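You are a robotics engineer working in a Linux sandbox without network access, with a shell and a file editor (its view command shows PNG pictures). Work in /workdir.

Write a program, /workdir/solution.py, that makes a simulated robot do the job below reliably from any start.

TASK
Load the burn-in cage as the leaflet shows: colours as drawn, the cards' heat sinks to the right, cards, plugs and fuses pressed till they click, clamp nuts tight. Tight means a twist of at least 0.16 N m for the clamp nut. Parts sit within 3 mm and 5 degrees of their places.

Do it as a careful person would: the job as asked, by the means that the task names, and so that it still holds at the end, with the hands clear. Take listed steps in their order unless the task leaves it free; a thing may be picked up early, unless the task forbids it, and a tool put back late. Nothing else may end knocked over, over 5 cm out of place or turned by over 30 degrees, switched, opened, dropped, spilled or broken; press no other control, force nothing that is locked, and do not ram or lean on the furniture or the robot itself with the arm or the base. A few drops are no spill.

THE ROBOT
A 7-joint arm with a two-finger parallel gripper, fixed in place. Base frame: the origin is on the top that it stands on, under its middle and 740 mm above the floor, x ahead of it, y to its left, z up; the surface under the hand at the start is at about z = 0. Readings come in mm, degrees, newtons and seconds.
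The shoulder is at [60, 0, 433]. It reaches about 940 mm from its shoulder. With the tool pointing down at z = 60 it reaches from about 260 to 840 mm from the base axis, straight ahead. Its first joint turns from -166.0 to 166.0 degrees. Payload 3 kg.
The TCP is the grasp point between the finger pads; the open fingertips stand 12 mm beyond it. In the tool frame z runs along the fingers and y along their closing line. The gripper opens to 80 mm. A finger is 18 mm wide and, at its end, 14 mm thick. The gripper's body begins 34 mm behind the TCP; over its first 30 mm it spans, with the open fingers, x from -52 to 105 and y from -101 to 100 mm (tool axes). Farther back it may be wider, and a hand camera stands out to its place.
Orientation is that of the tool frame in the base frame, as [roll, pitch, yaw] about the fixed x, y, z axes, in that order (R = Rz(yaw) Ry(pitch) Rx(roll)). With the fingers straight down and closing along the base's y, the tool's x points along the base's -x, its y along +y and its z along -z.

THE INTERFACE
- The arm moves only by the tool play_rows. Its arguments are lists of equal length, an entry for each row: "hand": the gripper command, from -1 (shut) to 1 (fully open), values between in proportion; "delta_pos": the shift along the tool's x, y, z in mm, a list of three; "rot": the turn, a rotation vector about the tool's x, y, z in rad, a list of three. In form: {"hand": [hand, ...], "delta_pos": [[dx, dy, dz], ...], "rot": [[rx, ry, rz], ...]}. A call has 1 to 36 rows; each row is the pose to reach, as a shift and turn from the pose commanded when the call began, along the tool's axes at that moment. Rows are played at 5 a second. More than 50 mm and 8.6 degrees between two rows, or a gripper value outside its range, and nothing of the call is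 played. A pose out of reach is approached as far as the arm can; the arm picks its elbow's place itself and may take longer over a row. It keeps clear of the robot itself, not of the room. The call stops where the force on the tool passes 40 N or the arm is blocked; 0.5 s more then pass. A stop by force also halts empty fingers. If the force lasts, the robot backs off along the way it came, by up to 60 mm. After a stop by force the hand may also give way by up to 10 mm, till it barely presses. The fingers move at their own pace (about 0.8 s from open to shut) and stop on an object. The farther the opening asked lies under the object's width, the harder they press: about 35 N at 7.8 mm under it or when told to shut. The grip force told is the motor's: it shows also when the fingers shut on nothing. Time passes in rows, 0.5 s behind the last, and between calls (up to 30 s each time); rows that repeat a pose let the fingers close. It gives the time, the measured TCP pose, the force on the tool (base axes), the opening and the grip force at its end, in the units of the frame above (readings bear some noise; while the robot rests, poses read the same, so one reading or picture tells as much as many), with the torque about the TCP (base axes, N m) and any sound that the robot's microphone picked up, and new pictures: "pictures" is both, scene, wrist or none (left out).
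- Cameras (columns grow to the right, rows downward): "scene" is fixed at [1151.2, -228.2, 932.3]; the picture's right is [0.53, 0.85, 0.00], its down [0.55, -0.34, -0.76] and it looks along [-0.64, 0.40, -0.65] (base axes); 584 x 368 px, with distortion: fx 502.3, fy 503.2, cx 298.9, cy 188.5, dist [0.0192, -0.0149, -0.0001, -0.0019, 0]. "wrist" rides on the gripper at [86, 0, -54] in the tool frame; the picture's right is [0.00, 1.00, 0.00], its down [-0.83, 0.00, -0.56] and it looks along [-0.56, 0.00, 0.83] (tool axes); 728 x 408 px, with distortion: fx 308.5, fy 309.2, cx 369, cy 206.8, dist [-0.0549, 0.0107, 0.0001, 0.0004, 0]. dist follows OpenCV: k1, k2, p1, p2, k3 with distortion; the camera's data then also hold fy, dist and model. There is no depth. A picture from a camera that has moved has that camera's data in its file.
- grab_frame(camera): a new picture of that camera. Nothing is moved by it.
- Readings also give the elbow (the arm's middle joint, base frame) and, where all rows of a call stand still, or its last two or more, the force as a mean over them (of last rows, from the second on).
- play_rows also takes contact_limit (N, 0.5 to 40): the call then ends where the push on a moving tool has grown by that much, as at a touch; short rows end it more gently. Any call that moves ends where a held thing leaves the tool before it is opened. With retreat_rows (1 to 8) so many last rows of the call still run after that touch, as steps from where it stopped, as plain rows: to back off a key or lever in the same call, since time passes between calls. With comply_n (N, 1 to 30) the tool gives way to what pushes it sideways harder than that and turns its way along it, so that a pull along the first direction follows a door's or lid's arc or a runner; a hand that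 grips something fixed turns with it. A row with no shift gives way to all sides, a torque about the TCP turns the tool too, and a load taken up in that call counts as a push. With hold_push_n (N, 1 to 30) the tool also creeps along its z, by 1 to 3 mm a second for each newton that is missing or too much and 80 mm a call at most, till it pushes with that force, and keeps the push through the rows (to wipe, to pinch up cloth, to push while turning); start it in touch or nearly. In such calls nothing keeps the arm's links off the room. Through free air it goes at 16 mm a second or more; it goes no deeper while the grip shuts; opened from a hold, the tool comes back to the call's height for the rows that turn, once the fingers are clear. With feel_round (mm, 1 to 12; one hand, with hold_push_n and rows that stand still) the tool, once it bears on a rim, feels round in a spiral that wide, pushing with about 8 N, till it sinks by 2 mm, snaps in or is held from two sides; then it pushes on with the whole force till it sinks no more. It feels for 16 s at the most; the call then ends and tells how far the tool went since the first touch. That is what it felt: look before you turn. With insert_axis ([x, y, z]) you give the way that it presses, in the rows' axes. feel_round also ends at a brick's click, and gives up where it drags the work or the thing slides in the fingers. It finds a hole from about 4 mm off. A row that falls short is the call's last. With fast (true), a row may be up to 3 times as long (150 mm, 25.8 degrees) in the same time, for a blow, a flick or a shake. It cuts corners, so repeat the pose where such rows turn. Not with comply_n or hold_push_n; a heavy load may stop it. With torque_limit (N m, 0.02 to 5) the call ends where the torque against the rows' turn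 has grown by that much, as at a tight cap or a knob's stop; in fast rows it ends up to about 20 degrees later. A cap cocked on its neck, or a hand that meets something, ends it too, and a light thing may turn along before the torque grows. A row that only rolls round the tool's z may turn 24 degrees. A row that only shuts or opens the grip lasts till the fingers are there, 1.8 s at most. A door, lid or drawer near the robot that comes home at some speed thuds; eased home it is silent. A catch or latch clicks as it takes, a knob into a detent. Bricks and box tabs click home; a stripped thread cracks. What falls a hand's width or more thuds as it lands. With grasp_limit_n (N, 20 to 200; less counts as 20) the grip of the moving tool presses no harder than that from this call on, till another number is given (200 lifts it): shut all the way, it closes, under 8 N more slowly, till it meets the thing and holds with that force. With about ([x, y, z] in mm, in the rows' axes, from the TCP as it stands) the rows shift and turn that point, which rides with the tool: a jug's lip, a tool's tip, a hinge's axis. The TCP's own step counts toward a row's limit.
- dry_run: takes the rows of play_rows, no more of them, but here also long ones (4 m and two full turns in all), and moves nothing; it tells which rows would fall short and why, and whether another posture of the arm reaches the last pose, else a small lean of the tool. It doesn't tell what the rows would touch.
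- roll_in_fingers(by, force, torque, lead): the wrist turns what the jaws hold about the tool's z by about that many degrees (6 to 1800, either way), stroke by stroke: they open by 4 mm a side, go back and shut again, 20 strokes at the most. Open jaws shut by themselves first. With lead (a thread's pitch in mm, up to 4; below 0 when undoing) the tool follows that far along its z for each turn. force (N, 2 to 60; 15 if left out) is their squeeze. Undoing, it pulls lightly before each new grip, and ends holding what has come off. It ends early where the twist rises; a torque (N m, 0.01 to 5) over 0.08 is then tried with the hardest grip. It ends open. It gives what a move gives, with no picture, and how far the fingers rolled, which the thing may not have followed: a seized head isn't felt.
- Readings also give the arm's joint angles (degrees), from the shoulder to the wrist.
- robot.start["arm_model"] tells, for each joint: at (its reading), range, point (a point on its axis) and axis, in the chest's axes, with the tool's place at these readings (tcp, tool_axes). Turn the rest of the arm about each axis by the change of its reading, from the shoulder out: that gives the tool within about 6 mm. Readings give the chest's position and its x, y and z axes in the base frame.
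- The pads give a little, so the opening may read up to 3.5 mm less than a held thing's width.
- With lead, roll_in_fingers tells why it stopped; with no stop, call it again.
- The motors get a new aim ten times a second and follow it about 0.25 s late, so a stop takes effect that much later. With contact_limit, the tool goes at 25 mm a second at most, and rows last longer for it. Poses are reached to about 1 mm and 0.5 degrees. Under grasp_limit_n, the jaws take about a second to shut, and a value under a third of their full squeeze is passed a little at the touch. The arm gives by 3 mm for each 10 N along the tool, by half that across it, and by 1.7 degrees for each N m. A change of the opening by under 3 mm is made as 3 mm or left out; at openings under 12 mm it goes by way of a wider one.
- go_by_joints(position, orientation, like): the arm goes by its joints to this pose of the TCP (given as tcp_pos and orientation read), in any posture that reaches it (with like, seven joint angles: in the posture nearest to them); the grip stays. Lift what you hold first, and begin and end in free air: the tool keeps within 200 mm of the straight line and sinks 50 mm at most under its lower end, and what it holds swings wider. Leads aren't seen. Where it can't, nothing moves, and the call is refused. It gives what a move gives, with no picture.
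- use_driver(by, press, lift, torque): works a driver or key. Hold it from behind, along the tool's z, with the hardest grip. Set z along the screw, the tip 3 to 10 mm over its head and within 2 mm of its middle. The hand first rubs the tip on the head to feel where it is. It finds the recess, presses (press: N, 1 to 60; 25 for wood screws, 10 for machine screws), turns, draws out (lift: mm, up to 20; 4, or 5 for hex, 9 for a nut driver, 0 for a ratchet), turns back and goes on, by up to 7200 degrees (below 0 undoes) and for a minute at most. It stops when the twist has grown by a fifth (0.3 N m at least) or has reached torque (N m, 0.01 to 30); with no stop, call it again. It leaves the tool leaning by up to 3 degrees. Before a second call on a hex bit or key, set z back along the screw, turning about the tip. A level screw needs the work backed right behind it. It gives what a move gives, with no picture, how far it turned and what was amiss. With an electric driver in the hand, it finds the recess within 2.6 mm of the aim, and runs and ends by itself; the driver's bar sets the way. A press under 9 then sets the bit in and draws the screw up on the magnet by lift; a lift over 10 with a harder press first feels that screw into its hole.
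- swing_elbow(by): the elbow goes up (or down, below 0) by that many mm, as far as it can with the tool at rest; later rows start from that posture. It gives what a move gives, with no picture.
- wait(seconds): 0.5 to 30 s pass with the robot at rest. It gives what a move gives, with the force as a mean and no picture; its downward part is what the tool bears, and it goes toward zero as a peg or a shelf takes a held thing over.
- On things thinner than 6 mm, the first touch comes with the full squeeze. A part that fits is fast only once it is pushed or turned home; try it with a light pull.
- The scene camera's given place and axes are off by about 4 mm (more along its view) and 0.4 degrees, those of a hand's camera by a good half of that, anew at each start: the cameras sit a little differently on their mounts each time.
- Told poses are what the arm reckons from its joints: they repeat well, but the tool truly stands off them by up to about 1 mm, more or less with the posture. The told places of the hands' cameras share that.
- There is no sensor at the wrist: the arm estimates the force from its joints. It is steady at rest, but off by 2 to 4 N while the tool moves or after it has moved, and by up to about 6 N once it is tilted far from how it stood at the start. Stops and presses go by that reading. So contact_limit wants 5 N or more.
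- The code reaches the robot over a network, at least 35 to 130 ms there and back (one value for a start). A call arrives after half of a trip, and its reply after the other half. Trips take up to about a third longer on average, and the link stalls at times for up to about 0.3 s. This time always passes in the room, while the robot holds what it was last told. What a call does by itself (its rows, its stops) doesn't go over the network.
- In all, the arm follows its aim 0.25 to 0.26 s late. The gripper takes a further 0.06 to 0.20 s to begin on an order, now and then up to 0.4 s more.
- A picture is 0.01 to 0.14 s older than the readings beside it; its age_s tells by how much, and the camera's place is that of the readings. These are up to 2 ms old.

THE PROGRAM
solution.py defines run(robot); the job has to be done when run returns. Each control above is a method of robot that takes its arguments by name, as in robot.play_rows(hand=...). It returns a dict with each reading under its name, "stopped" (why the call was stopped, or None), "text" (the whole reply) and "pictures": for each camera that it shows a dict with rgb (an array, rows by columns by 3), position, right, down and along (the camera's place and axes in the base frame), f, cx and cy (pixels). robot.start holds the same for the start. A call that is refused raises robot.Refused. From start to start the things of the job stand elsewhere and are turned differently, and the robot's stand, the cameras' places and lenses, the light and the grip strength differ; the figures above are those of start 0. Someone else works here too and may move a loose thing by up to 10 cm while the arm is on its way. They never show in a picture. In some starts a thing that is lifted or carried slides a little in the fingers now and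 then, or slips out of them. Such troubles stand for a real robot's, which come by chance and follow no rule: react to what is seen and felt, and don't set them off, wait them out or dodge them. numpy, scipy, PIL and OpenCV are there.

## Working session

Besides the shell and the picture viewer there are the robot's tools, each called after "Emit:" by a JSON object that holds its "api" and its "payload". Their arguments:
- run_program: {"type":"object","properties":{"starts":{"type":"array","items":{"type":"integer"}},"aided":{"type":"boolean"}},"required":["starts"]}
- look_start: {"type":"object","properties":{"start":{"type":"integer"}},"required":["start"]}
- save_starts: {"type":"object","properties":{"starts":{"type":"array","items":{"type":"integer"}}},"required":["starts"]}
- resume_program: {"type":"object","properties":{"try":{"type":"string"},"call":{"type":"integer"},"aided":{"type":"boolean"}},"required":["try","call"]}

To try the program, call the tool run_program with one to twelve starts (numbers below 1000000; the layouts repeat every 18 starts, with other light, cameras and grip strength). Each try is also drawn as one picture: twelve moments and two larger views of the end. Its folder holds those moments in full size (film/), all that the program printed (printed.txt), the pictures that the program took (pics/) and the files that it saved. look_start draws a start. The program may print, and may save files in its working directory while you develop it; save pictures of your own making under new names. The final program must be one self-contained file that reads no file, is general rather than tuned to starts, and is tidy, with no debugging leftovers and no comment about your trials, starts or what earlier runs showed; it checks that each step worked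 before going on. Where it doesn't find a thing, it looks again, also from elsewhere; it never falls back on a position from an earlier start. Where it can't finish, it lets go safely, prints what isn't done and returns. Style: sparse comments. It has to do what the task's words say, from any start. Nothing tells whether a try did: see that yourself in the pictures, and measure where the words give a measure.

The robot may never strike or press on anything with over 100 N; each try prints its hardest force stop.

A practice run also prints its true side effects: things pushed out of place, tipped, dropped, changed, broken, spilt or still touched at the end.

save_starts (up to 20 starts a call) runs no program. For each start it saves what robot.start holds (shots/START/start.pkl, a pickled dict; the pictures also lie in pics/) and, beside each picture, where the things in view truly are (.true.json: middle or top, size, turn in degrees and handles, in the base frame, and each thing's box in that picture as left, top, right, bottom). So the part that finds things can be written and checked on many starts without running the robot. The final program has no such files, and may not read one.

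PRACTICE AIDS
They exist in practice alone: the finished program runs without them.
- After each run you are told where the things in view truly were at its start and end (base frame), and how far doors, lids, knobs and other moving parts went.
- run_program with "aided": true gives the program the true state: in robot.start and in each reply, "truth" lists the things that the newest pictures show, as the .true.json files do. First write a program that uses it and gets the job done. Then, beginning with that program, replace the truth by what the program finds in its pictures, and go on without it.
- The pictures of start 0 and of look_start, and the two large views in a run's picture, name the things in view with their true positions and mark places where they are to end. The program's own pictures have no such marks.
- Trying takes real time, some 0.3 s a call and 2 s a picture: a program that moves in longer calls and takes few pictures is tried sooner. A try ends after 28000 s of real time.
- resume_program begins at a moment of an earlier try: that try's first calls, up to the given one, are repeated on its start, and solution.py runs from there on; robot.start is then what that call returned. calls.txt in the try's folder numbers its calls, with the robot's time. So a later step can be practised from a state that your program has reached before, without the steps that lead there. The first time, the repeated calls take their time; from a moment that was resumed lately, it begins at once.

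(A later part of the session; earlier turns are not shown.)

```bash
cd /workdir && cat src/e_arm.py src/f_find.py
```

```text
# ---------------------------------------------------------------- moving the arm

class Trouble(Exception):
    """A step did not work out."""


class Arm:
    """Moves the tool in the kit frame and keeps the hand and the links off known things."""

    def __init__(self, robot):
        self.robot, self.reading = robot, robot.start
        model = robot.start["arm_model"]
        self.limits = np.array(model["range"], float)
        self.shoulder_in_base = shift(*np.add(robot.start["chest position"], model["point"][0]))
        self.base, self.aim = np.eye(4), tool_pose(robot.start)
        self.mount = shift(86, 0, -54) @ twist((-26.8, -26.8, 87.1))
        self.width, self.gain = 80.0, 1.0
        self.fixtures, self.parts = {}, []
        self.held, self.hold = None, None

    def move_frame(self, origin):
        self.base, self.aim = inverse(origin) @ self.base, inverse(origin) @ self.aim

    @property
    def pose(self):
        return self.base @ tool_pose(self.reading)

    @property
    def joints(self):
        return np.array(self.reading["joint angles"], float)

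    @property
    def shoulder(self):
        return self.base @ self.shoulder_in_base

    def heard(self, *sounds):
        lines = [line for line in self.reading["text"].splitlines() if line.startswith("heard")]
        return any(sound in line for line in lines for sound in sounds)

    # -- what is free

    def obstacles(self, without=None):
        groups = [carry(self.base, STAND_BOXES), *self.fixtures.values()]
        groups += [p.boxes for p in self.parts if p is not without and p is not self.held]
        return np.concatenate(groups)

    def hand_boxes(self, tool):
        groups = [HAND_BOXES, finger_boxes(self.reading["opening"])]
        if self.held:
            groups.append(carry(inverse(self.hold), self.held.kind.boxes))
        return carry(tool, np.concatenate(groups))

    def room_at(self, joints, obstacles):
        frames = [self.shoulder @ f for f in link_frames(joints)]
        obstacles = np.concatenate([obstacles, GROUND_BOXES])
        hand = clearance(self.hand_boxes(frames[-1]), np.concatenate([obstacles, carry(self.base, TRUNK_BOXES)]))
        return min(hand, clearance(arm_boxes(frames), obstacles))

    def posture(self, tool, near=None):
        """The best joint angles for a tool pose and how awkward they are, or None."""
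        Q = postures(inverse(self.shoulder) @ tool, self.limits, 2.0)
        margins = np.minimum(Q - self.limits[:, 0], self.limits[:, 1] - Q)
        margins[:, 3] = np.minimum(3 * margins[:, 3], Q[:, 3] - 35)
        keep = (margins.min(1) > 4) & (np.abs(Q[:, 2]) < 75)
        if not keep.any():
            return None
        Q, margins = Q[keep], margins[keep]
        awkward = np.sum(np.clip(1 - margins / 20, 0, None) ** 2, 1) * 4 + (Q[:, 2] / 25) ** 2 + (Q[:, 4] / 90) ** 2
        best = np.argmin(awkward + (0 if near is None else np.sum(((Q - near) / 30) ** 2, 1)))
        return Q[best], float(awkward[best])

    # -- straight moves

    def play(self, poses, **options):
        rows = [inverse(self.aim) @ p for p in poses]
        start = self.aim
        self.reading = self.robot.play_rows(
            hand=[float(np.clip(self.width / 40 - 1, -1, 1))] * len(rows), delta_pos=[r[:3, 3].tolist() for r in rows],
            rot=[np.radians(rotation_of(r)).tolist() for r in rows], **options)
        why, self.aim = self.reading["stopped"], poses[-1]
        way = poses[-1][:3, 3] - start[:3, 3]
        if why and "row's line" in why and norm(way) > 0.5:
            self.aim = blend(start, poses[-1], (self.pose[:3, 3] - start[:3, 3]) @ way / (way @ way))
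        elif why or {"hold_push_n", "comply_n"} & set(options):
            self.aim = self.pose
        return not why

    def line(self, goal, step=25.0, rest=1, **options):
        """Goes straight to a pose; tells whether it got there without a stop."""
        distance, angle = gap(self.aim, goal)
        count = int(np.ceil(max(min(distance / step, 36 - rest), distance / 45, angle / 6, 1)))
        if count + rest > 36:
            return self.line(blend(self.aim, goal, 0.5), step, 0, **options) and self.line(goal, step, rest, **options)
        return self.play([blend(self.aim, goal, (k + 1) / count) for k in range(count)] + [goal] * rest, **options)

    def grip(self, width, **options):
        self.width = width
        self.play([self.aim], **options)
        return self.reading["opening"]

    # -- long moves

    def path_is_free(self, a, b, obstacles, margin):
        ends = min(self.room_at(q, obstacles) for q in (a, b))
        steps = np.linspace(0, 1, int(np.abs(b - a).max() / 3) + 3)[1:-1]
        return all(self.room_at(a + (b - a) * t, obstacles) >= min(margin, ends - 1) for t in steps)

    def raised(self, joints, height):
        if not height:
            return joints
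        tool = self.shoulder @ link_frames(joints)[-1]
        inward = unit((self.shoulder[:3, 3] - tool[:3, 3]) * (1, 1, 0))
        for sideways in (0, 0.3, -0.3, -0.6):
            found = self.posture(shift(*(Z + sideways * inward) * height) @ tool, joints)
            if found and np.abs(found[0] - joints).max() < 60:
                return found[0]
        return None

    def route(self, goal):
        """Postures that lead to the goal's, by way of higher ones where that is needed."""
        start, obstacles = self.joints, self.obstacles()
        heights = sorted(itertools.product((0, 50, 110, 190, 280), repeat=2), key=sum)
        ups = {h: self.raised(start, h) for h in {pair[0] for pair in heights}}
        downs = {h: self.raised(goal, h) for h in ups}
        for margin, (up, down) in itertools.product((25, 12), heights):
            if ups[up] is None or downs[down] is None:
                continue
            nodes = [start] + [ups[up]] * bool(up) + [downs[down]] * bool(down) + [goal]
            if all(self.room_at(q, obstacles) >= margin for q in nodes[1:-1]) and all(
                    self.path_is_free(a, b, obstacles, margin) for a, b in zip(nodes, nodes[1:])):
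                return nodes
        raise Trouble("no free way for the arm")

    def swing(self, a, b, goal=None):
        """Moves by the joints, in pieces over which the tool goes almost straight."""
        first, middle, last = (self.shoulder @ link_frames(q)[-1] for q in (a, (a + b) / 2, b))
        if norm(middle[:3, 3] - (first[:3, 3] + last[:3, 3]) / 2) < 20 and np.abs(b - a).max() < 120:
            goal = last if goal is None else goal
            T = inverse(self.base) @ goal
            angles = Rotation.from_matrix(T[:3, :3]).as_euler("xyz", degrees=True)
            try:
                self.reading = self.robot.go_by_joints(position=T[:3, 3].tolist(), orientation=angles.tolist(), like=b.tolist())
            except self.robot.Refused:
                if np.abs(b - a).max() < 15:
                    raise Trouble("a move was refused") from None
            else:
                self.aim = self.pose if self.reading["stopped"] else goal
                if self.reading["stopped"]:
                    raise Trouble("a move was stopped")
                return
        self.swing(a, (a + b) / 2)
        self.swing((a + b) / 2, b, goal)

    def travel(self, goal, near=None):
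        found = self.posture(goal, near)
        if not found:
            raise Trouble("a place is out of reach")
        nodes = self.route(found[0])
        for a, b in zip(nodes, nodes[1:]):
            self.swing(a, b, goal if b is nodes[-1] else None)

    # -- pictures

    def look(self):
        self.play([self.aim], pictures="wrist")
        view = View(self.reading["pictures"]["wrist"], self.pose @ self.mount, self.pose, self.reading["opening"], self.gain)
        view.hide_box(carry(self.base, STAND_BOXES)[0])
        return view

    def look_at(self, point, distance, yaws=range(0, 360, 30), leans=(-30, -15, 0), square=0.0):
        """Points the hand's camera at a place from the handiest of these sides and takes a picture."""
        obstacles, options = self.obstacles(), []
        for yaw, (rank, lean) in itertools.product(yaws, enumerate(leans)):
            tool = hand_down((0, 0, 0), yaw, lean)
            tool = shift(*(point - apply(tool @ self.mount, distance * Z))) @ tool
            found = self.posture(tool)
            if found:
                options.append((found[1] + rank + np.abs(found[0] - self.joints).max() / 60 + square * abs(tool[1, 1]), tool, found[0]))
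        for _, tool, joints in sorted(options, key=lambda option: option[0]):
            if self.room_at(joints, obstacles) > 25:
                self.travel(tool, joints)
                return self.look()
        return None


# ---------------------------------------------------------------- finding the board and the leaflet

def level_grid(window, step, z):
    xs, ys = np.meshgrid(np.arange(window[0], window[1], step), np.arange(window[2], window[3], step))
    return np.stack([xs, ys, np.full(xs.shape, float(z))], -1)


def vote(views, points, tints):
    """For each tint, how well the views agree that these points have it, from -1 to 1."""
    sums, count = {tint: 0 for tint in tints}, np.zeros(points.shape[:-1], np.float32)
    for view in views:
        uv = view.project(points)
        depth = (points - view.pose[:3, 3]) @ view.pose[:3, 2]
        weight = (view.shows(uv) * (depth > 20) * ramp(-unit(points - view.pose[:3, 3])[..., 2], 0.3, 0.9) ** 2).astype(np.float32)
        count += weight
        for tint in tints:
            sums[tint] = sums[tint] + weight * (2 * sample(view.mask(tint), uv) - 1)
    return {tint: sums[tint] / (count + 0.02) for tint in tints}


def find_board(views, centre, span, step):
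    """The board's rough pose, from the dark green of the board on the light green of the mat."""
    window = (centre[0] - span, centre[0] + span, centre[1] - span, centre[1] + span)
    layers = []
    for z, tint, (x0, x1, y0, y1) in ((MAT_Z, "mat", MAT), (BOARD_Z, "green", (-120, 120, -90, 90))):
        seen = vote(views, level_grid(window, step, z), [tint])[tint]
        layers.append((seen, np.array([(x0, y0), (x1, y0), (x1, y1), (x0, y1)])))
    half, best = int(480 / step), (-np.inf, None)
    for yaw in np.arange(0, 360, 3.0):
        score = 0
        for seen, corners in layers:
            stencil = np.zeros((2 * half + 1, 2 * half + 1), np.float32)
            for border, value in ((30, -1), (0, 1)):
                outline = (corners + border * np.sign(corners)) @ turn(Z, yaw)[:2, :2].T / step + half
                cv2.fillConvexPoly(stencil, np.round(outline * 16).astype(np.int32), value, shift=4)
            score = score + cv2.filter2D(seen, -1, stencil / np.abs(stencil).sum(), borderType=cv2.BORDER_CONSTANT)
        _, top, _, (i, j) = cv2.minMaxLoc(score)
        if top > best[0]:
            best = top, shift(window[0] + i * step, window[2] + j * step) @ turn(Z, yaw)
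    return best


def fit_board(views, spread, reaches, blockers=(), mount_spread=None):
    """The board's pose near the frame's origin and, if asked, the error of the camera's mount."""
    spread = list(spread) + list(mount_spread or [])

    def state(x):
        error = nudge(x[6:]) if mount_spread else np.eye(4)
        return apply(nudge(x), BOARD.corners), [v.pose @ error for v in views]

    x, share = fit(BOARD, views, state, spread, reaches, blockers)
    return nudge(x), nudge(x[6:]) if mount_spread else None, share


def locate_kit(arm):
    """Moves the working frame onto the board and calibrates the hand's camera on it."""
    def reframe(origin, views):
        arm.move_frame(origin)
        for view in views:
            view.pose = inverse(origin) @ view.pose
            view.tool = None if view.tool is None else inverse(origin) @ view.tool

    arm.fixtures = {"unknown": np.array([box((-2000, -2000, -100), (2000, 2000, 240))])}
    views = []
    for bearing in (None, 0, 45, -45, 90, -90):
        if bearing is not None:
            view = arm.look_at(apply(arm.base @ turn(Z, bearing), 480 * X), 470, leans=(-15, 0))
            views += [view] if view else []
        picture = arm.robot.grab_frame(camera="scene")["pictures"]["scene"]
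        score, origin = find_board(views + [View(picture, arm.base @ View.told_pose(picture))], apply(arm.base, 200 * X), 1000, 6.0)
        if score < 0.5:
            continue
        reframe(origin, views)
        view = arm.look_at(BOARD_Z * Z, 380, leans=(-15, 0, -30))
        if view:
            views.append(view)
            reframe(find_board([view], (0, 0), 500, 4.0)[1], views)
            origin, _, share = fit_board([view], (10, 10, 3, 0.01, 0.01, 3), (12, 9, 6, 4, 3, 2))
            if share > 0.45:
                break
    else:
        raise Trouble("the cage's board was not found")
    reframe(shift(*origin[:2, 3]) @ turn(Z, heading(origin[:, 0])), views)
    sheet = shift(0, 200) @ turn(X, 60)
    arm.fixtures = {"cage": CAGE_BOXES, "unknown": np.array([box((-520, -260, 0), (520, 240, 120))]),
                    "leaflet": leaflet_boxes(sheet, 310, 15)}
    views = views[-1:]
    first = heading(-views[0].tool[:, 0])
    for offset, distance, leans in ((90, 250, (-30, -15)), (180, 290, (0, -15)), (270, 250, (-30, -15)), (0, 270, (10, 0))):
        view = arm.look_at(BOARD_Z * Z, distance, first + offset + np.array([0, -25, 25]), leans)
        views += [view] if view else []
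    origin, error, share = fit_board(views, (5, 5, 0.01, 0.01, 0.01, 2), (12, 9, 7, 5, 4, 3, 2, 2), mount_spread=(4, 4, 4, 1, 1, 1))
    if share < 0.5 or len(views) < 3:
        raise Trouble("the hand's camera could not be calibrated")
    arm.mount = arm.mount @ error
    for view in views:
        view.pose = view.pose @ error
    reframe(shift(*origin[:2, 3]) @ turn(Z, heading(origin[:, 0])), views)
    balance_colours(arm, views)
    return views


def balance_colours(arm, views):
    """Takes out the light's strength and cast, with the mat as the reference."""
    points = level_grid(MAT, 6, MAT_Z).reshape(-1, 3)
    points = points[inside(points, BOARD_EDGE) < -15]
    colours = []
    for view in views:
        uv = view.project(points)
        on_mat = view.shows(uv) & (sample(view.mask("mat") - view.mask("green"), uv) > 0.3)
        colours.append(sample(view.rgb, uv)[on_mat])
    arm.gain = np.array([96, 115, 101]) / np.median(np.vstack(colours), 0)
    for view in views:
        view.rgb, view.maps = view.rgb * np.float32(arm.gain), {}


def sheet_pose(x, y, yaw):
    """The leaflet's frame from the place of its drawing, the one headed 'from above'."""
    return shift(x, y, 42) @ turn(Z, yaw) @ turn(X, 60) @ shift(-102, -48.5)


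def find_leaflet(views):
    """The leaflet's pose, or None."""
    green = [(x, y) for x in np.linspace(-41, 41, 7) for y in (-31.5, -7.5)] + [(x, y) for x in (-39, 39) for y in (-20, 3, 23)]
    paper = [(x, y) for x in np.linspace(-42, 42, 5) for y in (-39, 39)] + [(x, y) for x in (-50, 50) for y in (-30, -10, 10, 30)]
    probes = np.array([(102 + x, 48.5 + y, 0) for x, y in green + paper])
    weights = np.r_[np.ones(len(green)) / len(green), -np.ones(len(paper)) / len(paper)] / 2
    places, best = level_grid((-320, 340, 215, 330), 4, 0).reshape(-1, 1, 3), (0.45, None)
    for yaw in (-12, -6, 0, 6, 12):
        scores = vote(views, places + apply(sheet_pose(0, 0, yaw), probes), ["mat"])["mat"] @ weights
        if scores.max() > best[0]:
            best = scores.max(), np.r_[places[np.argmax(scores), 0, :2], yaw]
    if best[1] is None:
        return None
    drawing = Shape().add(rectangle(102, 48.5, 46, 34.8), -1, 0, "hole", solid=False)
    x, share = fit(drawing, views, lambda x: (apply(sheet_pose(*best[1] + x), drawing.corners), [v.pose for v in views]),
                   (4, 4, 4), (6, 4, 3, 2), [(BOARD, BOARD.corners)])
    return sheet_pose(*best[1] + x) if share > 0.4 else None


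def read_colours(view, sheet):
    """The cards' and the plugs' colours from left to right, or None if one of them is unclear."""
    rows = []
    for heights in ((56.5, 67), (31, 36)):
        spots = np.array([[(102 + x * 11.8 / 32 + dx, y + dy, 0) for y in heights for dx in (-0.8, 0.8) for dy in (-0.8, 0.8)] for x in SLOTS])
        uv = view.project(apply(sheet, spots))
        red, green, blue = np.median(sample(view.rgb, uv), 1).T
        marks = np.array([red - 1.6 * green, np.minimum(red, green) - 1.3 * blue, blue - 1.3 * green]) / (red + green + blue + 20)
        ranked = np.sort(marks, 0)
        if not view.shows(uv).all() or ranked[-1].min() < 0.03 or (ranked[-1] - ranked[-2]).min() < 0.08:
            return None
        rows.append([COLOURS[k] for k in np.argmax(marks, 0)])
    return rows
```

```bash
cd /workdir && cat src/g_parts.py hook.py t1.py dev.py d1.py
```

```text
# ---------------------------------------------------------------- finding the parts

GRID = 2.0


def top_faces(kind, rest):
    """The height of a resting part's upper faces and their outlines by tint."""
    shape = kind.shape
    corners = apply(rest, shape.corners)
    normals, _ = shape.planes(corners)
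    outlines, heights = {}, []
    for face, tint in enumerate(shape.tints):
        if tint in (kind.colour, "light", "dark", "cream", "white") and tint and normals[face, 2] > 0.1:
            points = corners[[k for i, j, f, g in shape.edges if face in (f, g) for k in (i, j)]]
            outlines.setdefault(tint, []).append(points[:, :2])
            heights.append(points[:, 2].mean())
    return round(float(np.mean(heights))), {tint: np.vstack(points) for tint, points in outlines.items()}


def stencil(points, yaw, half):
    """Weights that compare what lies inside an outline with the rim round it."""
    fine = np.zeros((4 * (2 * half + 1),) * 2, np.uint8)
    hull = cv2.convexHull(np.round((points @ turn(Z, yaw)[:2, :2].T / GRID + half + 0.375) * 64).astype(np.int32))
    cv2.fillConvexPoly(fine, hull, 1, shift=4)
    rim = cv2.dilate(fine, cv2.getStructuringElement(cv2.MORPH_ELLIPSE, (21, 21))) - fine
    return cv2.resize((fine / fine.sum() - rim / rim.sum()).astype(np.float32), (2 * half + 1,) * 2, interpolation=cv2.INTER_AREA) * 8


def guesses(kind, views, window, slices):
    """Resting parts of this kind whose tops match the views, the best first."""
    found = []
    for rest in kind.rests:
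        height, outlines = top_faces(kind, rest)
        points = level_grid(window, GRID, height)
        points[..., 2] += ground(points, 8)
        for tint in outlines:
            if (height, tint) not in slices:
                tints = COLOURS + ("white",) if kind.colour else [tint]
                slices.update({(height, t): v for t, v in vote(views, points, tints).items()})
        radius = max(np.linalg.norm(p, axis=1).max() for p in outlines.values())
        yaws = np.arange(0, 360 if len(outlines) > 1 else 180, min(15, 250 / radius))
        scores = np.array([np.min([cv2.filter2D(slices[height, tint], -1, stencil(p, yaw, int(radius / GRID) + 4))
                                   for tint, p in outlines.items()], 0) for yaw in yaws])
        best = scores.max(0)
        for i, j in np.argwhere((best > 0.3) & (best == cv2.dilate(best, np.ones((9, 9), np.uint8)))):
            pose = shift(*points[i, j] - height * Z) @ turn(Z, yaws[np.argmax(scores[:, i, j])]) @ rest
            found.append(Part(kind, pose, float(best[i, j])))
    return sorted(found, key=lambda guess: -guess.score)


def best_views(views, kind, pose, count=4):
    points = apply(pose, kind.shape.corners)

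    def worth(view):
        line = pose[:3, 3] - view.pose[:3, 3]
        return view.shows(view.project(points)).mean() * (line @ view.pose[:3, 2] > 20) * -unit(line)[2] / norm(line)

    ranked = sorted(views, key=worth, reverse=True)[:count]
    return [view for view in ranked if worth(view) > 0.3 * worth(ranked[0])]


def about(pose, six, axes=np.eye(4)):
    """A pose shifted along and turned about these axes, round its own origin."""
    R = axes[:3, :3]
    return shift(*pose[:3, 3] + R @ six[:3]) @ twist(R @ six[3:]) @ shift(*-pose[:3, 3]) @ pose


def fit_part(kind, pose, views, spread, reaches, blockers=()):
    x, share = fit(kind.shape, views, lambda x: (apply(about(pose, x), kind.shape.corners), [v.pose for v in views]),
                   spread, reaches, blockers)
    return about(pose, x), share


def levelled(kind, pose):
    """The pose of a part at rest that is nearly this one, or None if the part lies askew."""
    level = ground(pose[:3, 3])
    for resting, same in itertools.product(kind.rests, kind.same):
        R = (pose @ same)[:3, :3] @ resting[:3, :3].T
        if R[2, 2] > np.cos(np.radians(6)) and abs(pose[2, 3] - level - resting[2, 3]) < 2.5:
            return shift(*pose[:2, 3], level) @ turn(Z, heading(R[:, 0])) @ resting @ inverse(same)
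    return None


def unrolled(kind, pose):
    """A fuse's roll can't be seen and doesn't matter: its z is taken to be uppermost."""
    return pose @ turn(X, -heading((pose[2, 2], pose[2, 1]))) if kind is FUSE else pose


def fit_resting(kind, pose, views, blockers, reaches=(6, 4, 3, 2)):
    tilt = 0.5 if kind.name == "card" else 4
    pose, share = fit_part(kind, pose, views, (3, 3, 2, tilt, tilt, 6), reaches, blockers)
    pose = unrolled(kind, pose)
    flat = levelled(kind, pose)
    if flat is not None:
        flat, flat_share = fit_part(kind, flat, views, (2, 2, 0.15, 0.1, 0.1, 3), (3, 2, 2), blockers)
        if flat_share > 0.88 * share:
            return flat, max(share, flat_share)
    return pose, share


def fit_askew(kind, pose, views, blockers):
    """The best fit from several tilts, for a part that may lean on something."""
    tilts = itertools.product((35, 65) if kind is NUT else (20,), range(0, 360, 60))
    starts = [pose] + [about(pose, np.r_[0, 0, 0, apply(turn(Z, side), X * tilt)]) for tilt, side in tilts]
    pose = max((fit_part(kind, start, views, (3, 3, 3, 6, 6, 6), (7, 5, 3, 2), blockers) for start in starts), key=lambda f: f[1])[0]
    return fit_resting(kind, pose, views, blockers, (3, 2, 2))


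def flip_evidence(kind, pose, views, blockers):
    """Above 0 if the marks show that the part lies as this pose says, below 0 if it is flipped."""
    tint, marks = kind.marks
    means = []
    for candidate in (pose, pose @ kind.flip):
        points, values = apply(candidate, marks), []
        for view in views:
            uv = view.project(points)
            shown = view.shows(uv)
            for shape, corners in [Part(kind, candidate).blocker, *blockers]:
                shown &= ~shape.hides(corners, points, view.pose[:3, 3])
            values += list(sample(view.map(tint), uv)[shown])
        means.append(np.mean(values) if len(values) > 5 else None)
    if None in means:
        typical = {"light": 38, "yellow": 20, "hole": -90}[tint]
        means = [typical if mean is None else mean for mean in means]
    return means[0] - means[1]


def blockers_near(parts, pose, without=None, radius=170):
    near = [p.blocker for p in parts if p is not without and norm(p.pose[:2, 3] - pose[:2, 3]) < radius]
    return near + [(BOARD, BOARD.corners)]


def find_parts(kinds, views, window, known, leaflet):
    """New parts of these kinds in a window; a kind is listed as often as parts of it are wanted."""
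    slices, found = {}, []

    def is_free(part):
        return clearance(part.boxes, np.concatenate([leaflet] + [p.boxes for p in known + found])) > -3

    def fitted(guess, method):
        near, blockers = best_views(views, guess.kind, guess.pose), blockers_near(known + found, guess.pose)
        pose, share = method(guess.kind, guess.pose, near, blockers)
        return Part(guess.kind, pose, share * guess.score ** 0.5)

    for name in dict.fromkeys(kind.name for kind in kinds):
        wanted, candidates = [kind for kind in kinds if kind.name == name], []
        for kind in dict.fromkeys(wanted):
            free = [part for part in guesses(kind, views, window, slices) if is_free(part)]
            candidates += free[:3 * wanted.count(kind) + 2]
        for method, least in ((fit_resting, 0.55), (fit_askew, 0.36)):
            tried = [fitted(guess, method) for guess in candidates if guess.kind in wanted and is_free(guess)]
            for part in sorted(tried, key=lambda part: -part.score):
                if part.score > least and part.kind in wanted and is_free(part):
                    wanted.remove(part.kind)
                    found.append(part)
    for part in found:
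        if part.kind.marks:
            near, blockers = best_views(views, part.kind, part.pose, 6), blockers_near(known + found, part.pose, part)
            part.evidence = flip_evidence(part.kind, part.pose, near, blockers)
            part.pose = part.pose @ part.kind.flip if part.evidence < 0 else part.pose
            part.pose = fit_resting(part.kind, part.pose, near[:4], blockers, (3, 2))[0]
    return found


def find_clutter(views, known):
    """Boxes round the low dark things on the mat that are not parts: cradles and blocks."""
    points = level_grid(MAT, 1.0, MAT_Z + 5)
    dark = (vote(views, points, ["dark"])["dark"] > 0) & (inside(points, MAT) > 3) & (inside(points, BOARD_EDGE) < -8)
    boxes = []
    for outline in cv2.findContours(dark.astype(np.uint8), cv2.RETR_EXTERNAL, cv2.CHAIN_APPROX_NONE)[0]:
        (i, j), (length, width), angle = cv2.minAreaRect(outline)
        B = box((-length / 2, -width / 2, 0), (length / 2, width / 2, 8), shift(MAT[0] + i, MAT[2] + j, MAT_Z) @ turn(Z, angle))
        taken = any(norm(p.pose[:2, 3] - B[:2, 3]) < {"nut": 14, "card": 60}.get(p.kind.name, 0) for p in known)
        if 15 < length * width < 900 and not taken:
            boxes.append(B)
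    return np.array(boxes).reshape(-1, 4, 4)


import pickle as _pickle, time as _time
np.set_printoptions(suppress=True, precision=2, linewidth=220)
class _Spy:
    def __init__(s, robot):
        s._r, s.Refused, s.start, s.log = robot, robot.Refused, dict(robot.start), []
        if 'arm_model' not in s.start:
            s.start['arm_model'] = dict(range=[[-164.0, 164.0], [-99.0, 99.0], [-164.0, 164.0], [6.0, 174.0], [-164.0, 164.0], [-33.0, 179.0], [-209.0, 119.0]], point=[[60., 0, 0]])
        s.log.append(('start', {}, s._lean(s.start))); s.f = open('trace.txt', 'w'); s.arm = None
    def _lean(s, r):
        r = dict(r); r['pictures'] = {k: {a: (cv2.imencode('.png', b)[1] if a == 'rgb' else b) for a, b in p.items()} for k, p in (r.get('pictures') or {}).items()}
        return r
    def __getattr__(s, name):
        def call(**kw):
            try: r = getattr(s._r, name)(**kw)
            except s.Refused as e:
                s.log.append((name, kw, str(e))); print(len(s.log) - 1, name, 'REFUSED', e, file=s.f, flush=True); raise
            s.log.append((name, kw, s._lean(r)))
            if 'tcp_pos' in r:
                P = (s.arm.base if s.arm else np.eye(4)) @ tool_pose(r)
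                extra = [l for l in r['text'].split('\n') if not l.startswith(('chest', 'elbow', 'joints allow', 'tcp_pos', 'orientation', 'time', 'contact_force', 'torque', 'opening', 'grip_force', 'joint angles', 'mean force', 'pictures', 'truth'))]
                opts = {k: v for k, v in kw.items() if k not in ('hand', 'delta_pos', 'rot', 'position', 'orientation', 'like')}
                print(len(s.log) - 1, name[:4], f"t{r['time']:.0f}", P[:3, 3].round(1), 'F', np.round((s.arm.base[:3, :3] if s.arm else np.eye(3)) @ r['contact_force'], 0), 'o', r['opening'], 'q', np.round(r['joint angles']).astype(int), opts or '', '; '.join(extra)[:260], file=s.f, flush=True)
            return r
        return call
    def note(s, *a):
        print('#', *a, file=s.f, flush=True)
def note(*a):
    if _SPY: _SPY.note(*a)
_SPY = None
_Arm_init = Arm.__init__
def _init(self, robot):
    _Arm_init(self, robot)
    if isinstance(robot, _Spy): robot.arm = self
Arm.__init__ = _init
_run = run
def run(robot):
    global _SPY
    _SPY = _Spy(robot); t = _time.process_time()
    try: _run(_SPY)
    finally:
        _SPY.f.close(); _pickle.dump(_SPY.log, open('log.pkl', 'wb')); print('calls', len(_SPY.log), 'cpu', round(_time.process_time() - t))

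def run(robot):
    arm = Arm(robot)
    views = locate_kit(arm)
    print('kit', inverse(arm.base)[:3,3], heading(inverse(arm.base)[:,0]), 'mount', arm.mount[:3,3], len(views))
    for v in views: print(fit_board([v],(2,2,2,.01,.01,1),(3,2,2))[0][:3,3], fit_board([v],(2,2,2,.01,.01,1),(3,2,2))[2])
    for p in ((-300,-20),(-290,130),(-120,150),(60,215),(200,150),(350,130),(400,-70),(270,-110),(170,-60)):
        v=arm.look_at(np.array([*p,15.]),250, fussy=lambda T: 3*abs(T[1,1]) )
        print(p, v is not None)
    import pickle; pickle.dump((arm.base,arm.mount),open('cal.pkl','wb'))
import glob, pickle, json, sys, time
for _f in sorted(glob.glob('/workdir/src/*.py')): exec(compile(open(_f).read(),_f,'exec'))
def load(run, frame=np.eye(4), corr=np.zeros(6)):
    out=[]
    for r in pickle.load(open(glob.glob(f'/workdir/runs/{run}*/log.pkl')[0],'rb')):
        tool=tool_pose(dict(tcp_pos=r['tcp'],orientation=r['ori']))
        out.append(View(r['pic'],inverse(frame)@View.told_pose(r['pic'])@nudge(corr),inverse(frame)@tool,r['opening']))
    return out
def draw(view,items,scale=2,crop=None,gamma=.75,wire=False):
    im=(255*(view.rgb[...,::-1]/255.)**gamma).astype(np.uint8)
    o=np.zeros(2)
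    if crop is not None:
        if len(crop)==2: 
            c=np.round(view.project(np.array(crop[0],float))).astype(int); h=crop[1]
            c=np.clip(c,h,view.size-h); crop=(c[0]-h,c[1]-h,c[0]+h,c[1]+h)
        im=im[crop[1]:crop[3],crop[0]:crop[2]]; o=np.array(crop[:2])
    im=cv2.resize(im,None,fx=scale,fy=scale,interpolation=cv2.INTER_CUBIC)
    for shape,c in items:
        if c.shape==(4,4): c=apply(c,shape.corners)
        if wire:
            P=np.concatenate([np.linspace(c[i],c[j],int(2+norm(c[i]-c[j])*1.0)) for i,j,_,_ in shape.edges])
        else:
            f=shape.outline(c,view,view.pose,2.)
            if not f: continue
            P=c[f[0]]+f[2][:,None]*(c[f[1]]-c[f[0]])+f[4]*(not wire)
        P=P[~shape.hides(c,P-(0 if wire else f[4]),view.pose[:3,3])]
        for p in (view.project(P)-o+.5)*scale-.5: cv2.circle(im,tuple(np.round(p*4).astype(int)),3,(255,0,255),-1,cv2.LINE_AA,2)
    return im
def tile(ims,cols,out='v/a.png'):
    h=max(i.shape[0] for i in ims); w=max(i.shape[1] for i in ims); rows=(len(ims)+cols-1)//cols
    M=np.zeros((rows*h,cols*w,3),np.uint8)
    for k,i in enumerate(ims): M[k//cols*h:k//cols*h+i.shape[0],k%cols*w:k%cols*w+i.shape[1]]=i
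    cv2.imwrite('/workdir/'+out,M)
def tri(obs):
    A=np.zeros((3,3)); b=np.zeros(3)
    for v,uv in obs:
        d=unit(v.rays([uv])[0]); M=np.eye(3)-np.outer(d,d); A+=M; b+=M@v.pose[:3,3]
    P=np.linalg.solve(A,b)
    return P.round(1),[np.round(v.project(P)-uv,1) for v,uv in obs]
np.set_printoptions(suppress=True,precision=2,linewidth=180)
MOUNT0=shift(86,0,-54)@twist([-26.8,-26.8,87.1])
def load2(run, frame=np.eye(4), corr=np.zeros(6), fine=False):
    out=[]
    for r in pickle.load(open(glob.glob(f'/workdir/runs/{run}*/log.pkl')[0],'rb')):
        tool=tool_pose(dict(tcp_pos=r['tcp'],orientation=r['ori']))
        if fine: tool[:3,:3]=View.told_pose(r['pic'])[:3,:3]@MOUNT0[:3,:3].T
        out.append(View(r['pic'],inverse(frame)@tool@MOUNT0@nudge(corr),inverse(frame)@tool,r['opening']))
    return out
def fat(r):
    if isinstance(r,str): return r
    r=dict(r); r['pictures']={k:{a:(cv2.imdecode(b,1) if a=='rgb' else b) for a,b in p.items()} for k,p in r['pictures'].items()}
    return r
def logof(run): return pickle.load(open(glob.glob(f'/workdir/runs/{run}/log.pkl')[0],'rb'))
def views_of(run,cal=None):
    base,mount=cal or pickle.load(open(f'/workdir/runs/{run}/cal.pkl','rb'))[:2]; out={}
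    for n,(name,kw,r) in enumerate(logof(run)):
        if n and not isinstance(r,str) and 'wrist' in r['pictures'] and 'tcp_pos' in r:
            r=fat(r); T=base@tool_pose(r); out[n]=View(r['pictures']['wrist'],T@mount,T,r['opening'])
    return out
def bgr(v,g=.8): return (255*(np.clip(v.rgb[...,::-1],0,255)/255.)**g).astype(np.uint8)

def shapefit(build,g,views,reaches=(8,6,4,3,2,2),spread=3):
    names=list(g); g0=np.array(list(g.values()),float)
    S=build(*g0); c0=S.corners; D=[(build(*(g0+e*.1)).corners-c0)*10 for e in np.eye(len(g0))]
    st=lambda x:(c0+sum(d*v for d,v in zip(D,x)),[v.pose for v in views])
    x,sh=fit(S,views,st,[spread]*len(g0),reaches)
    print({n:round(float(v),2) for n,v in zip(names,g0+x)},round(sh,2))
    return S,st(x)[0]
from dev import *
def balanced(run):
    V=list(views_of(run).values()); base=pickle.load(open(f'runs/{run}/cal.pkl','rb'))[0]
    class A: pass
    a=A(); balance_colours(a,V[:5])
    for v in V[5:]: v.rgb*=np.float32(a.gain)
    for v in V: v.hide_box(carry(base,STAND_BOXES)[0])
    return V,base
if __name__=='__main__':
  for s in sys.argv[1:]:
    V,base=balanced(f'007_start{s}'); t=time.time()
    L=find_leaflet(V); print('start',s,'leaflet',L[:3,3].round(),round(heading(L[:,0]),1),[''.join(c[0] for r in x for c in r) for x in (read_colours(v,L) for v in V) if x],round(time.time()-t,1))
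    kinds=[GUIDE]*2+[BAR]+list(CARDS.values())*2+list(PLUGS.values())*2+[NUT]*2+[FUSE]*2
    P=find_parts(kinds,V,(-500,500,-240,240),[],leaflet_boxes(L))
    print('  n',len(P),round(time.time()-t,1))
    for nm in ('guide','bar','card','plug','nut','fuse'):
        print('  ',nm,'; '.join(f"{p.pose[:3,3].round(1)} t{np.degrees(np.arccos(np.abs(p.pose[2,:3]).max())):.0f} y{heading(p.pose[:,0] if nm!='plug' else p.pose[:,1]):.0f} s{p.score:.2f}"+(f" e{abs(p.evidence):.0f}" if p.kind.marks else '') for p in P if p.kind.name==nm))
    C=find_clutter(V,P); print('   clutter',[(B[:2,3].round().astype(int).tolist(),(2*B[3,:2]).round().astype(int).tolist()) for B in C])
    pickle.dump(([(p.kind.label,p.pose) for p in P],L,C),open(f'runs/007_start{s}/parts.pkl','wb'))
```

View /workdir/start0/pics/000_scene.png

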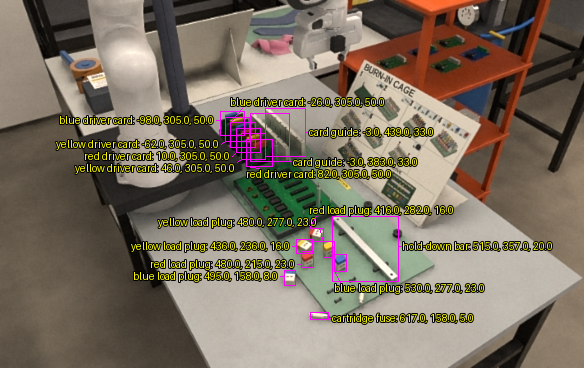

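```bash
cd /workdir && ls runs runs/007_start0 runs/006* shots | head -120; cat runs/007_start0/trace.txt | cut -c1-200 | head -60; ls shots/0 shots/0/pics; cat shots/0/pics/*scene*.true.json | head -c 3000
```

```text
runs:
002_start2
003_start0
004_start1
005_start0
006_start1
007_start0
007_start1
007_start11
007_start14
007_start2
007_start9

runs/006_start1:
calls.txt
film
film.png
log.pkl
pics
printed.txt
solution.py

runs/007_start0:
cal.pkl
calls.txt
film
film.png
log.pkl
parts.pkl
pics
printed.txt
solution.py
trace.txt

shots:
0
1
10
11
12
13
14
15
16
17
2
3
4
5
6
7
8
9
2 go_b t3 [-48.4  27.9 317.4] F [ 0.  1. -0.] o 80.1 q [ 60 -24   1 163  23  44  74]  
3 play t4 [-48.3  28.1 316.4] F [0. 1. 0.] o 80.1 q [ 60 -24   1 163  23  44  74] {'pictures': 'wrist'} 
4 go_b t8 [ 24.1  16.9 192.4] F [-1.  0.  1.] o 80.1 q [ 49  14   3 140   9  56   9]  
5 play t9 [ 24.   16.9 192.3] F [-1.  0.  1.] o 80.1 q [ 49  14   3 140   9  56   9] {'pictures': 'wrist'} 
6 go_b t12 [ 44.8 -63.5 217.8] F [-0.  1. -1.] o 80.1 q [ 43  -9   1 169   1  20 -83]  
7 play t13 [ 44.8 -63.5 217.7] F [ 0.  1. -1.] o 80.1 q [ 43  -9   1 169   1  20 -83] {'pictures': 'wrist'} 
8 go_b t16 [  6.6  10.8 193.9] F [-0. -0. -0.] o 80.1 q [  59    4   -9  170  -21   -9 -169]  
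9 play t16 [  6.6  10.9 193.9] F [-0. -0.  0.] o 80.1 q [  59    4   -9  170  -21   -9 -169] {'pictures': 'wrist'} 
10 go_b t19 [ -2.6  17.8 193.5] F [-1. -1. -1.] o 80.1 q [  62    2   -7  169  -14   -3 -104]  
11 go_b t21 [-16.8  23.6 194.8] F [ 1. -1.  0.] o 80.1 q [ 71   1 -12 167  -9   4 -37]  
12 go_b t24 [-35.1  28.2 198.4] F [ 0.  0. -2.] o 80.1 q [ 72  -1  -9 166  -5  10  30]  
13 go_b t26 [-57.1  32.3 201.1] F [-0.  1. -0.] o 80.1 q [ 70  -2  -3 165   0  17  97]  
14 play t26 [-57.1  32.4 201.1] F [-0.  0. -0.] o 80.1 q [ 70  -2  -3 165   0  17  97] {'pictures': 'wrist'} 
15 go_b t30 [-289.6    4.8  173.5] F [-1.  1. -1.] o 80.1 q [ 88   7  12 156  26  44  18]  
16 play t30 [-289.7    4.8  173.5] F [-0.  1. -1.] o 80.1 q [ 88   7  12 156  26  44  18] {'pictures': 'wrist'} 
17 go_b t32 [-292.6  157.1  173.4] F [-1. -1. -0.] o 80.1 q [ 96  26   4 123   4  61   8]  
18 play t33 [-292.8  156.9  173.5] F [-1. -1. -0.] o 80.1 q [ 96  26   4 124   4  61   8] {'pictures': 'wrist'} 
19 go_b t35 [-123.1  177.   173.2] F [-1.  0. -1.] o 80.1 q [ 84  27  -2 120  -3  62  -5]  
20 play t36 [-123.  177.  173.] F [-1.  0. -0.] o 80.1 q [ 84  27  -2 120  -3  62  -5] {'pictures': 'wrist'} 
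21 go_b t39 [ 56.2 200.  175.4] F [0. 0. 0.] o 80.1 q [ 62  29   2 116 -10  48 -18]  
22 play t40 [ 57.1 199.3 175.2] F [0. 0. 0.] o 80.1 q [ 62  29   2 116 -10  48 -18] {'pictures': 'wrist'} 
23 go_b t42 [198.  175.9 173.8] F [ 0. -0. -0.] o 80.1 q [ 57  44  -3  91 -15  71 -27]  
24 play t42 [197.  176.4 173.5] F [ 0. -0. -0.] o 80.1 q [ 57  44  -3  91 -16  71 -27] {'pictures': 'wrist'} 
25 go_b t44 [347.  156.7 173.2] F [-1.  2.  0.] o 80.1 q [ 47  61  -3  60 -18  81 -39]  
26 play t45 [346.9 156.9 173.4] F [-1.  2.  0.] o 80.1 q [ 47  61  -3  60 -18  81 -39] {'pictures': 'wrist'} 
27 go_b t48 [396.4 -42.1 173.3] F [-1.  2. -1.] o 80.1 q [ 28  44   1  91 -30  64 -43]  
28 play t49 [397.1 -43.2 173. ] F [-1.  2. -1.] o 80.1 q [ 28  44   1  91 -30  64 -43] {'pictures': 'wrist'} 
29 go_b t51 [266.9 -83.2 173.7] F [-1.  2. -1.] o 80.1 q [ 34  26  -3 124 -32  51 -34]  
30 play t51 [266.8 -83.3 173.7] F [-1.  1. -1.] o 80.1 q [ 34  26  -3 124 -32  51 -34] {'pictures': 'wrist'} 
31 go_b t52 [167.2 -32.8 173.6] F [ 0.  1. -1.] o 80.1 q [ 40  21   2 133 -29  51 -25]  
32 play t53 [166.6 -33.8 173.5] F [ 0.  1. -1.] o 80.1 q [ 40  21   2 133 -29  51 -25] {'pictures': 'wrist'} 
shots/0:
pics
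start.pkl

shots/0/pics:
000_scene.json
000_scene.png
000_scene.true.json
000_wrist.json
000_wrist.png
000_wrist.true.json
{"time_s": 0.0, "things": [{"name": "card guide", "centre": [-3.0, 383.0, 33.0], "size": [224.0, 12.0, 50.0], "yaw": 0.0, "tilt": 0, "foot_top_z": [8.0, 58.0], "box": [250, 113, 289, 161]}, {"name": "card guide", "centre": [-3.0, 439.0, 33.0], "size": [224.0, 12.0, 50.0], "yaw": -180.0, "tilt": 0, "foot_top_z": [8.0, 58.0], "box": [265, 108, 305, 156]}, {"name": "hold-down bar", "centre": [515.0, 357.0, 20.0], "size": [240.0, 18.0, 8.0], "yaw": 0.0, "tilt": 0, "foot_top_z": [16.0, 24.0], "box": [332, 216, 398, 281]}, {"name": "red driver card", "centre": [10.0, 305.0, 50.0], "size": [15.0, 80.0, 80.0], "yaw": 0.0, "tilt": 1, "foot_top_z": [10.0, 90.0], "box": [236, 128, 260, 152]}, {"name": "red load plug", "centre": [480.0, 215.0, 23.0], "size": [16.0, 24.0, 30.0], "yaw": 0.0, "tilt": 0, "foot_top_z": [8.0, 38.0], "box": [301, 251, 313, 267]}, {"name": "blue driver card", "centre": [-98.0, 305.0, 50.0], "size": [15.0, 80.0, 80.0], "yaw": 0.0, "tilt": 1, "foot_top_z": [10.0, 90.0], "box": [220, 111, 244, 135]}, {"name": "blue load plug", "centre": [530.0, 277.0, 23.0], "size": [16.0, 24.0, 30.0], "yaw": 0.0, "tilt": 0, "foot_top_z": [8.0, 38.0], "box": [334, 254, 346, 271]}, {"name": "yellow driver card", "centre": [46.0, 305.0, 50.0], "size": [15.0, 80.0, 80.0], "yaw": 0.0, "tilt": 1, "foot_top_z": [10.0, 90.0], "box": [241, 133, 265, 159]}, {"name": "yellow load plug", "centre": [436.0, 236.0, 16.0], "size": [16.0, 24.0, 30.0], "yaw": 0.0, "tilt": 90, "foot_top_z": [8.0, 24.0], "box": [296, 239, 312, 253]}, {"name": "yellow driver card", "centre": [-62.0, 305.0, 50.0], "size": [15.0, 80.0, 80.0], "yaw": 0.0, "tilt": 1, "foot_top_z": [10.0, 90.0], "box":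 [225, 117, 249, 141]}, {"name": "yellow load plug", "centre": [480.0, 277.0, 23.0], "size": [16.0, 24.0, 30.0], "yaw": 0.0, "tilt": 0, "foot_top_z": [8.0, 38.0], "box": [323, 241, 334, 257]}, {"name": "red driver card", "centre": [82.0, 305.0, 50.0], "size": [15.0, 80.0, 80.0], "yaw": 0.0, "tilt": 1, "foot_top_z": [10.0, 90.0], "box": [246, 139, 272, 166]}, {"name": "red load plug", "centre": [416.0, 282.0, 16.0], "size": [16.0, 24.0, 30.0], "yaw": 19.0, "tilt": 90, "foot_top_z": [8.0, 24.0], "box": [309, 228, 323, 241]}, {"name": "blue driver card", "centre": [-26.0, 305.0, 50.0], "size": [15.0, 80.0, 80.0], "yaw": 0.0, "tilt": 1, "foot_top_z": [10.0, 90.0], "box": [230, 122, 255, 147]}, {"name": "blue load plug", "centre": [495.0, 158.0, 8.0], "size": [16.0, 24.0, 30.0], "yaw": -44.0, "tilt": 90, "foot_top_z": [0.0, 16.0], "box": [284, 270, 295, 285]}, {"name": "cartridge fuse", "centre": [617.0, 158.0, 5.0], "size": [38.0, 10.0, 10.0], "yaw": 50.0, "tilt": 36, "foot_top_z": [-2.0, 12.0], "box": [310, 312, 328, 319]}]}
```

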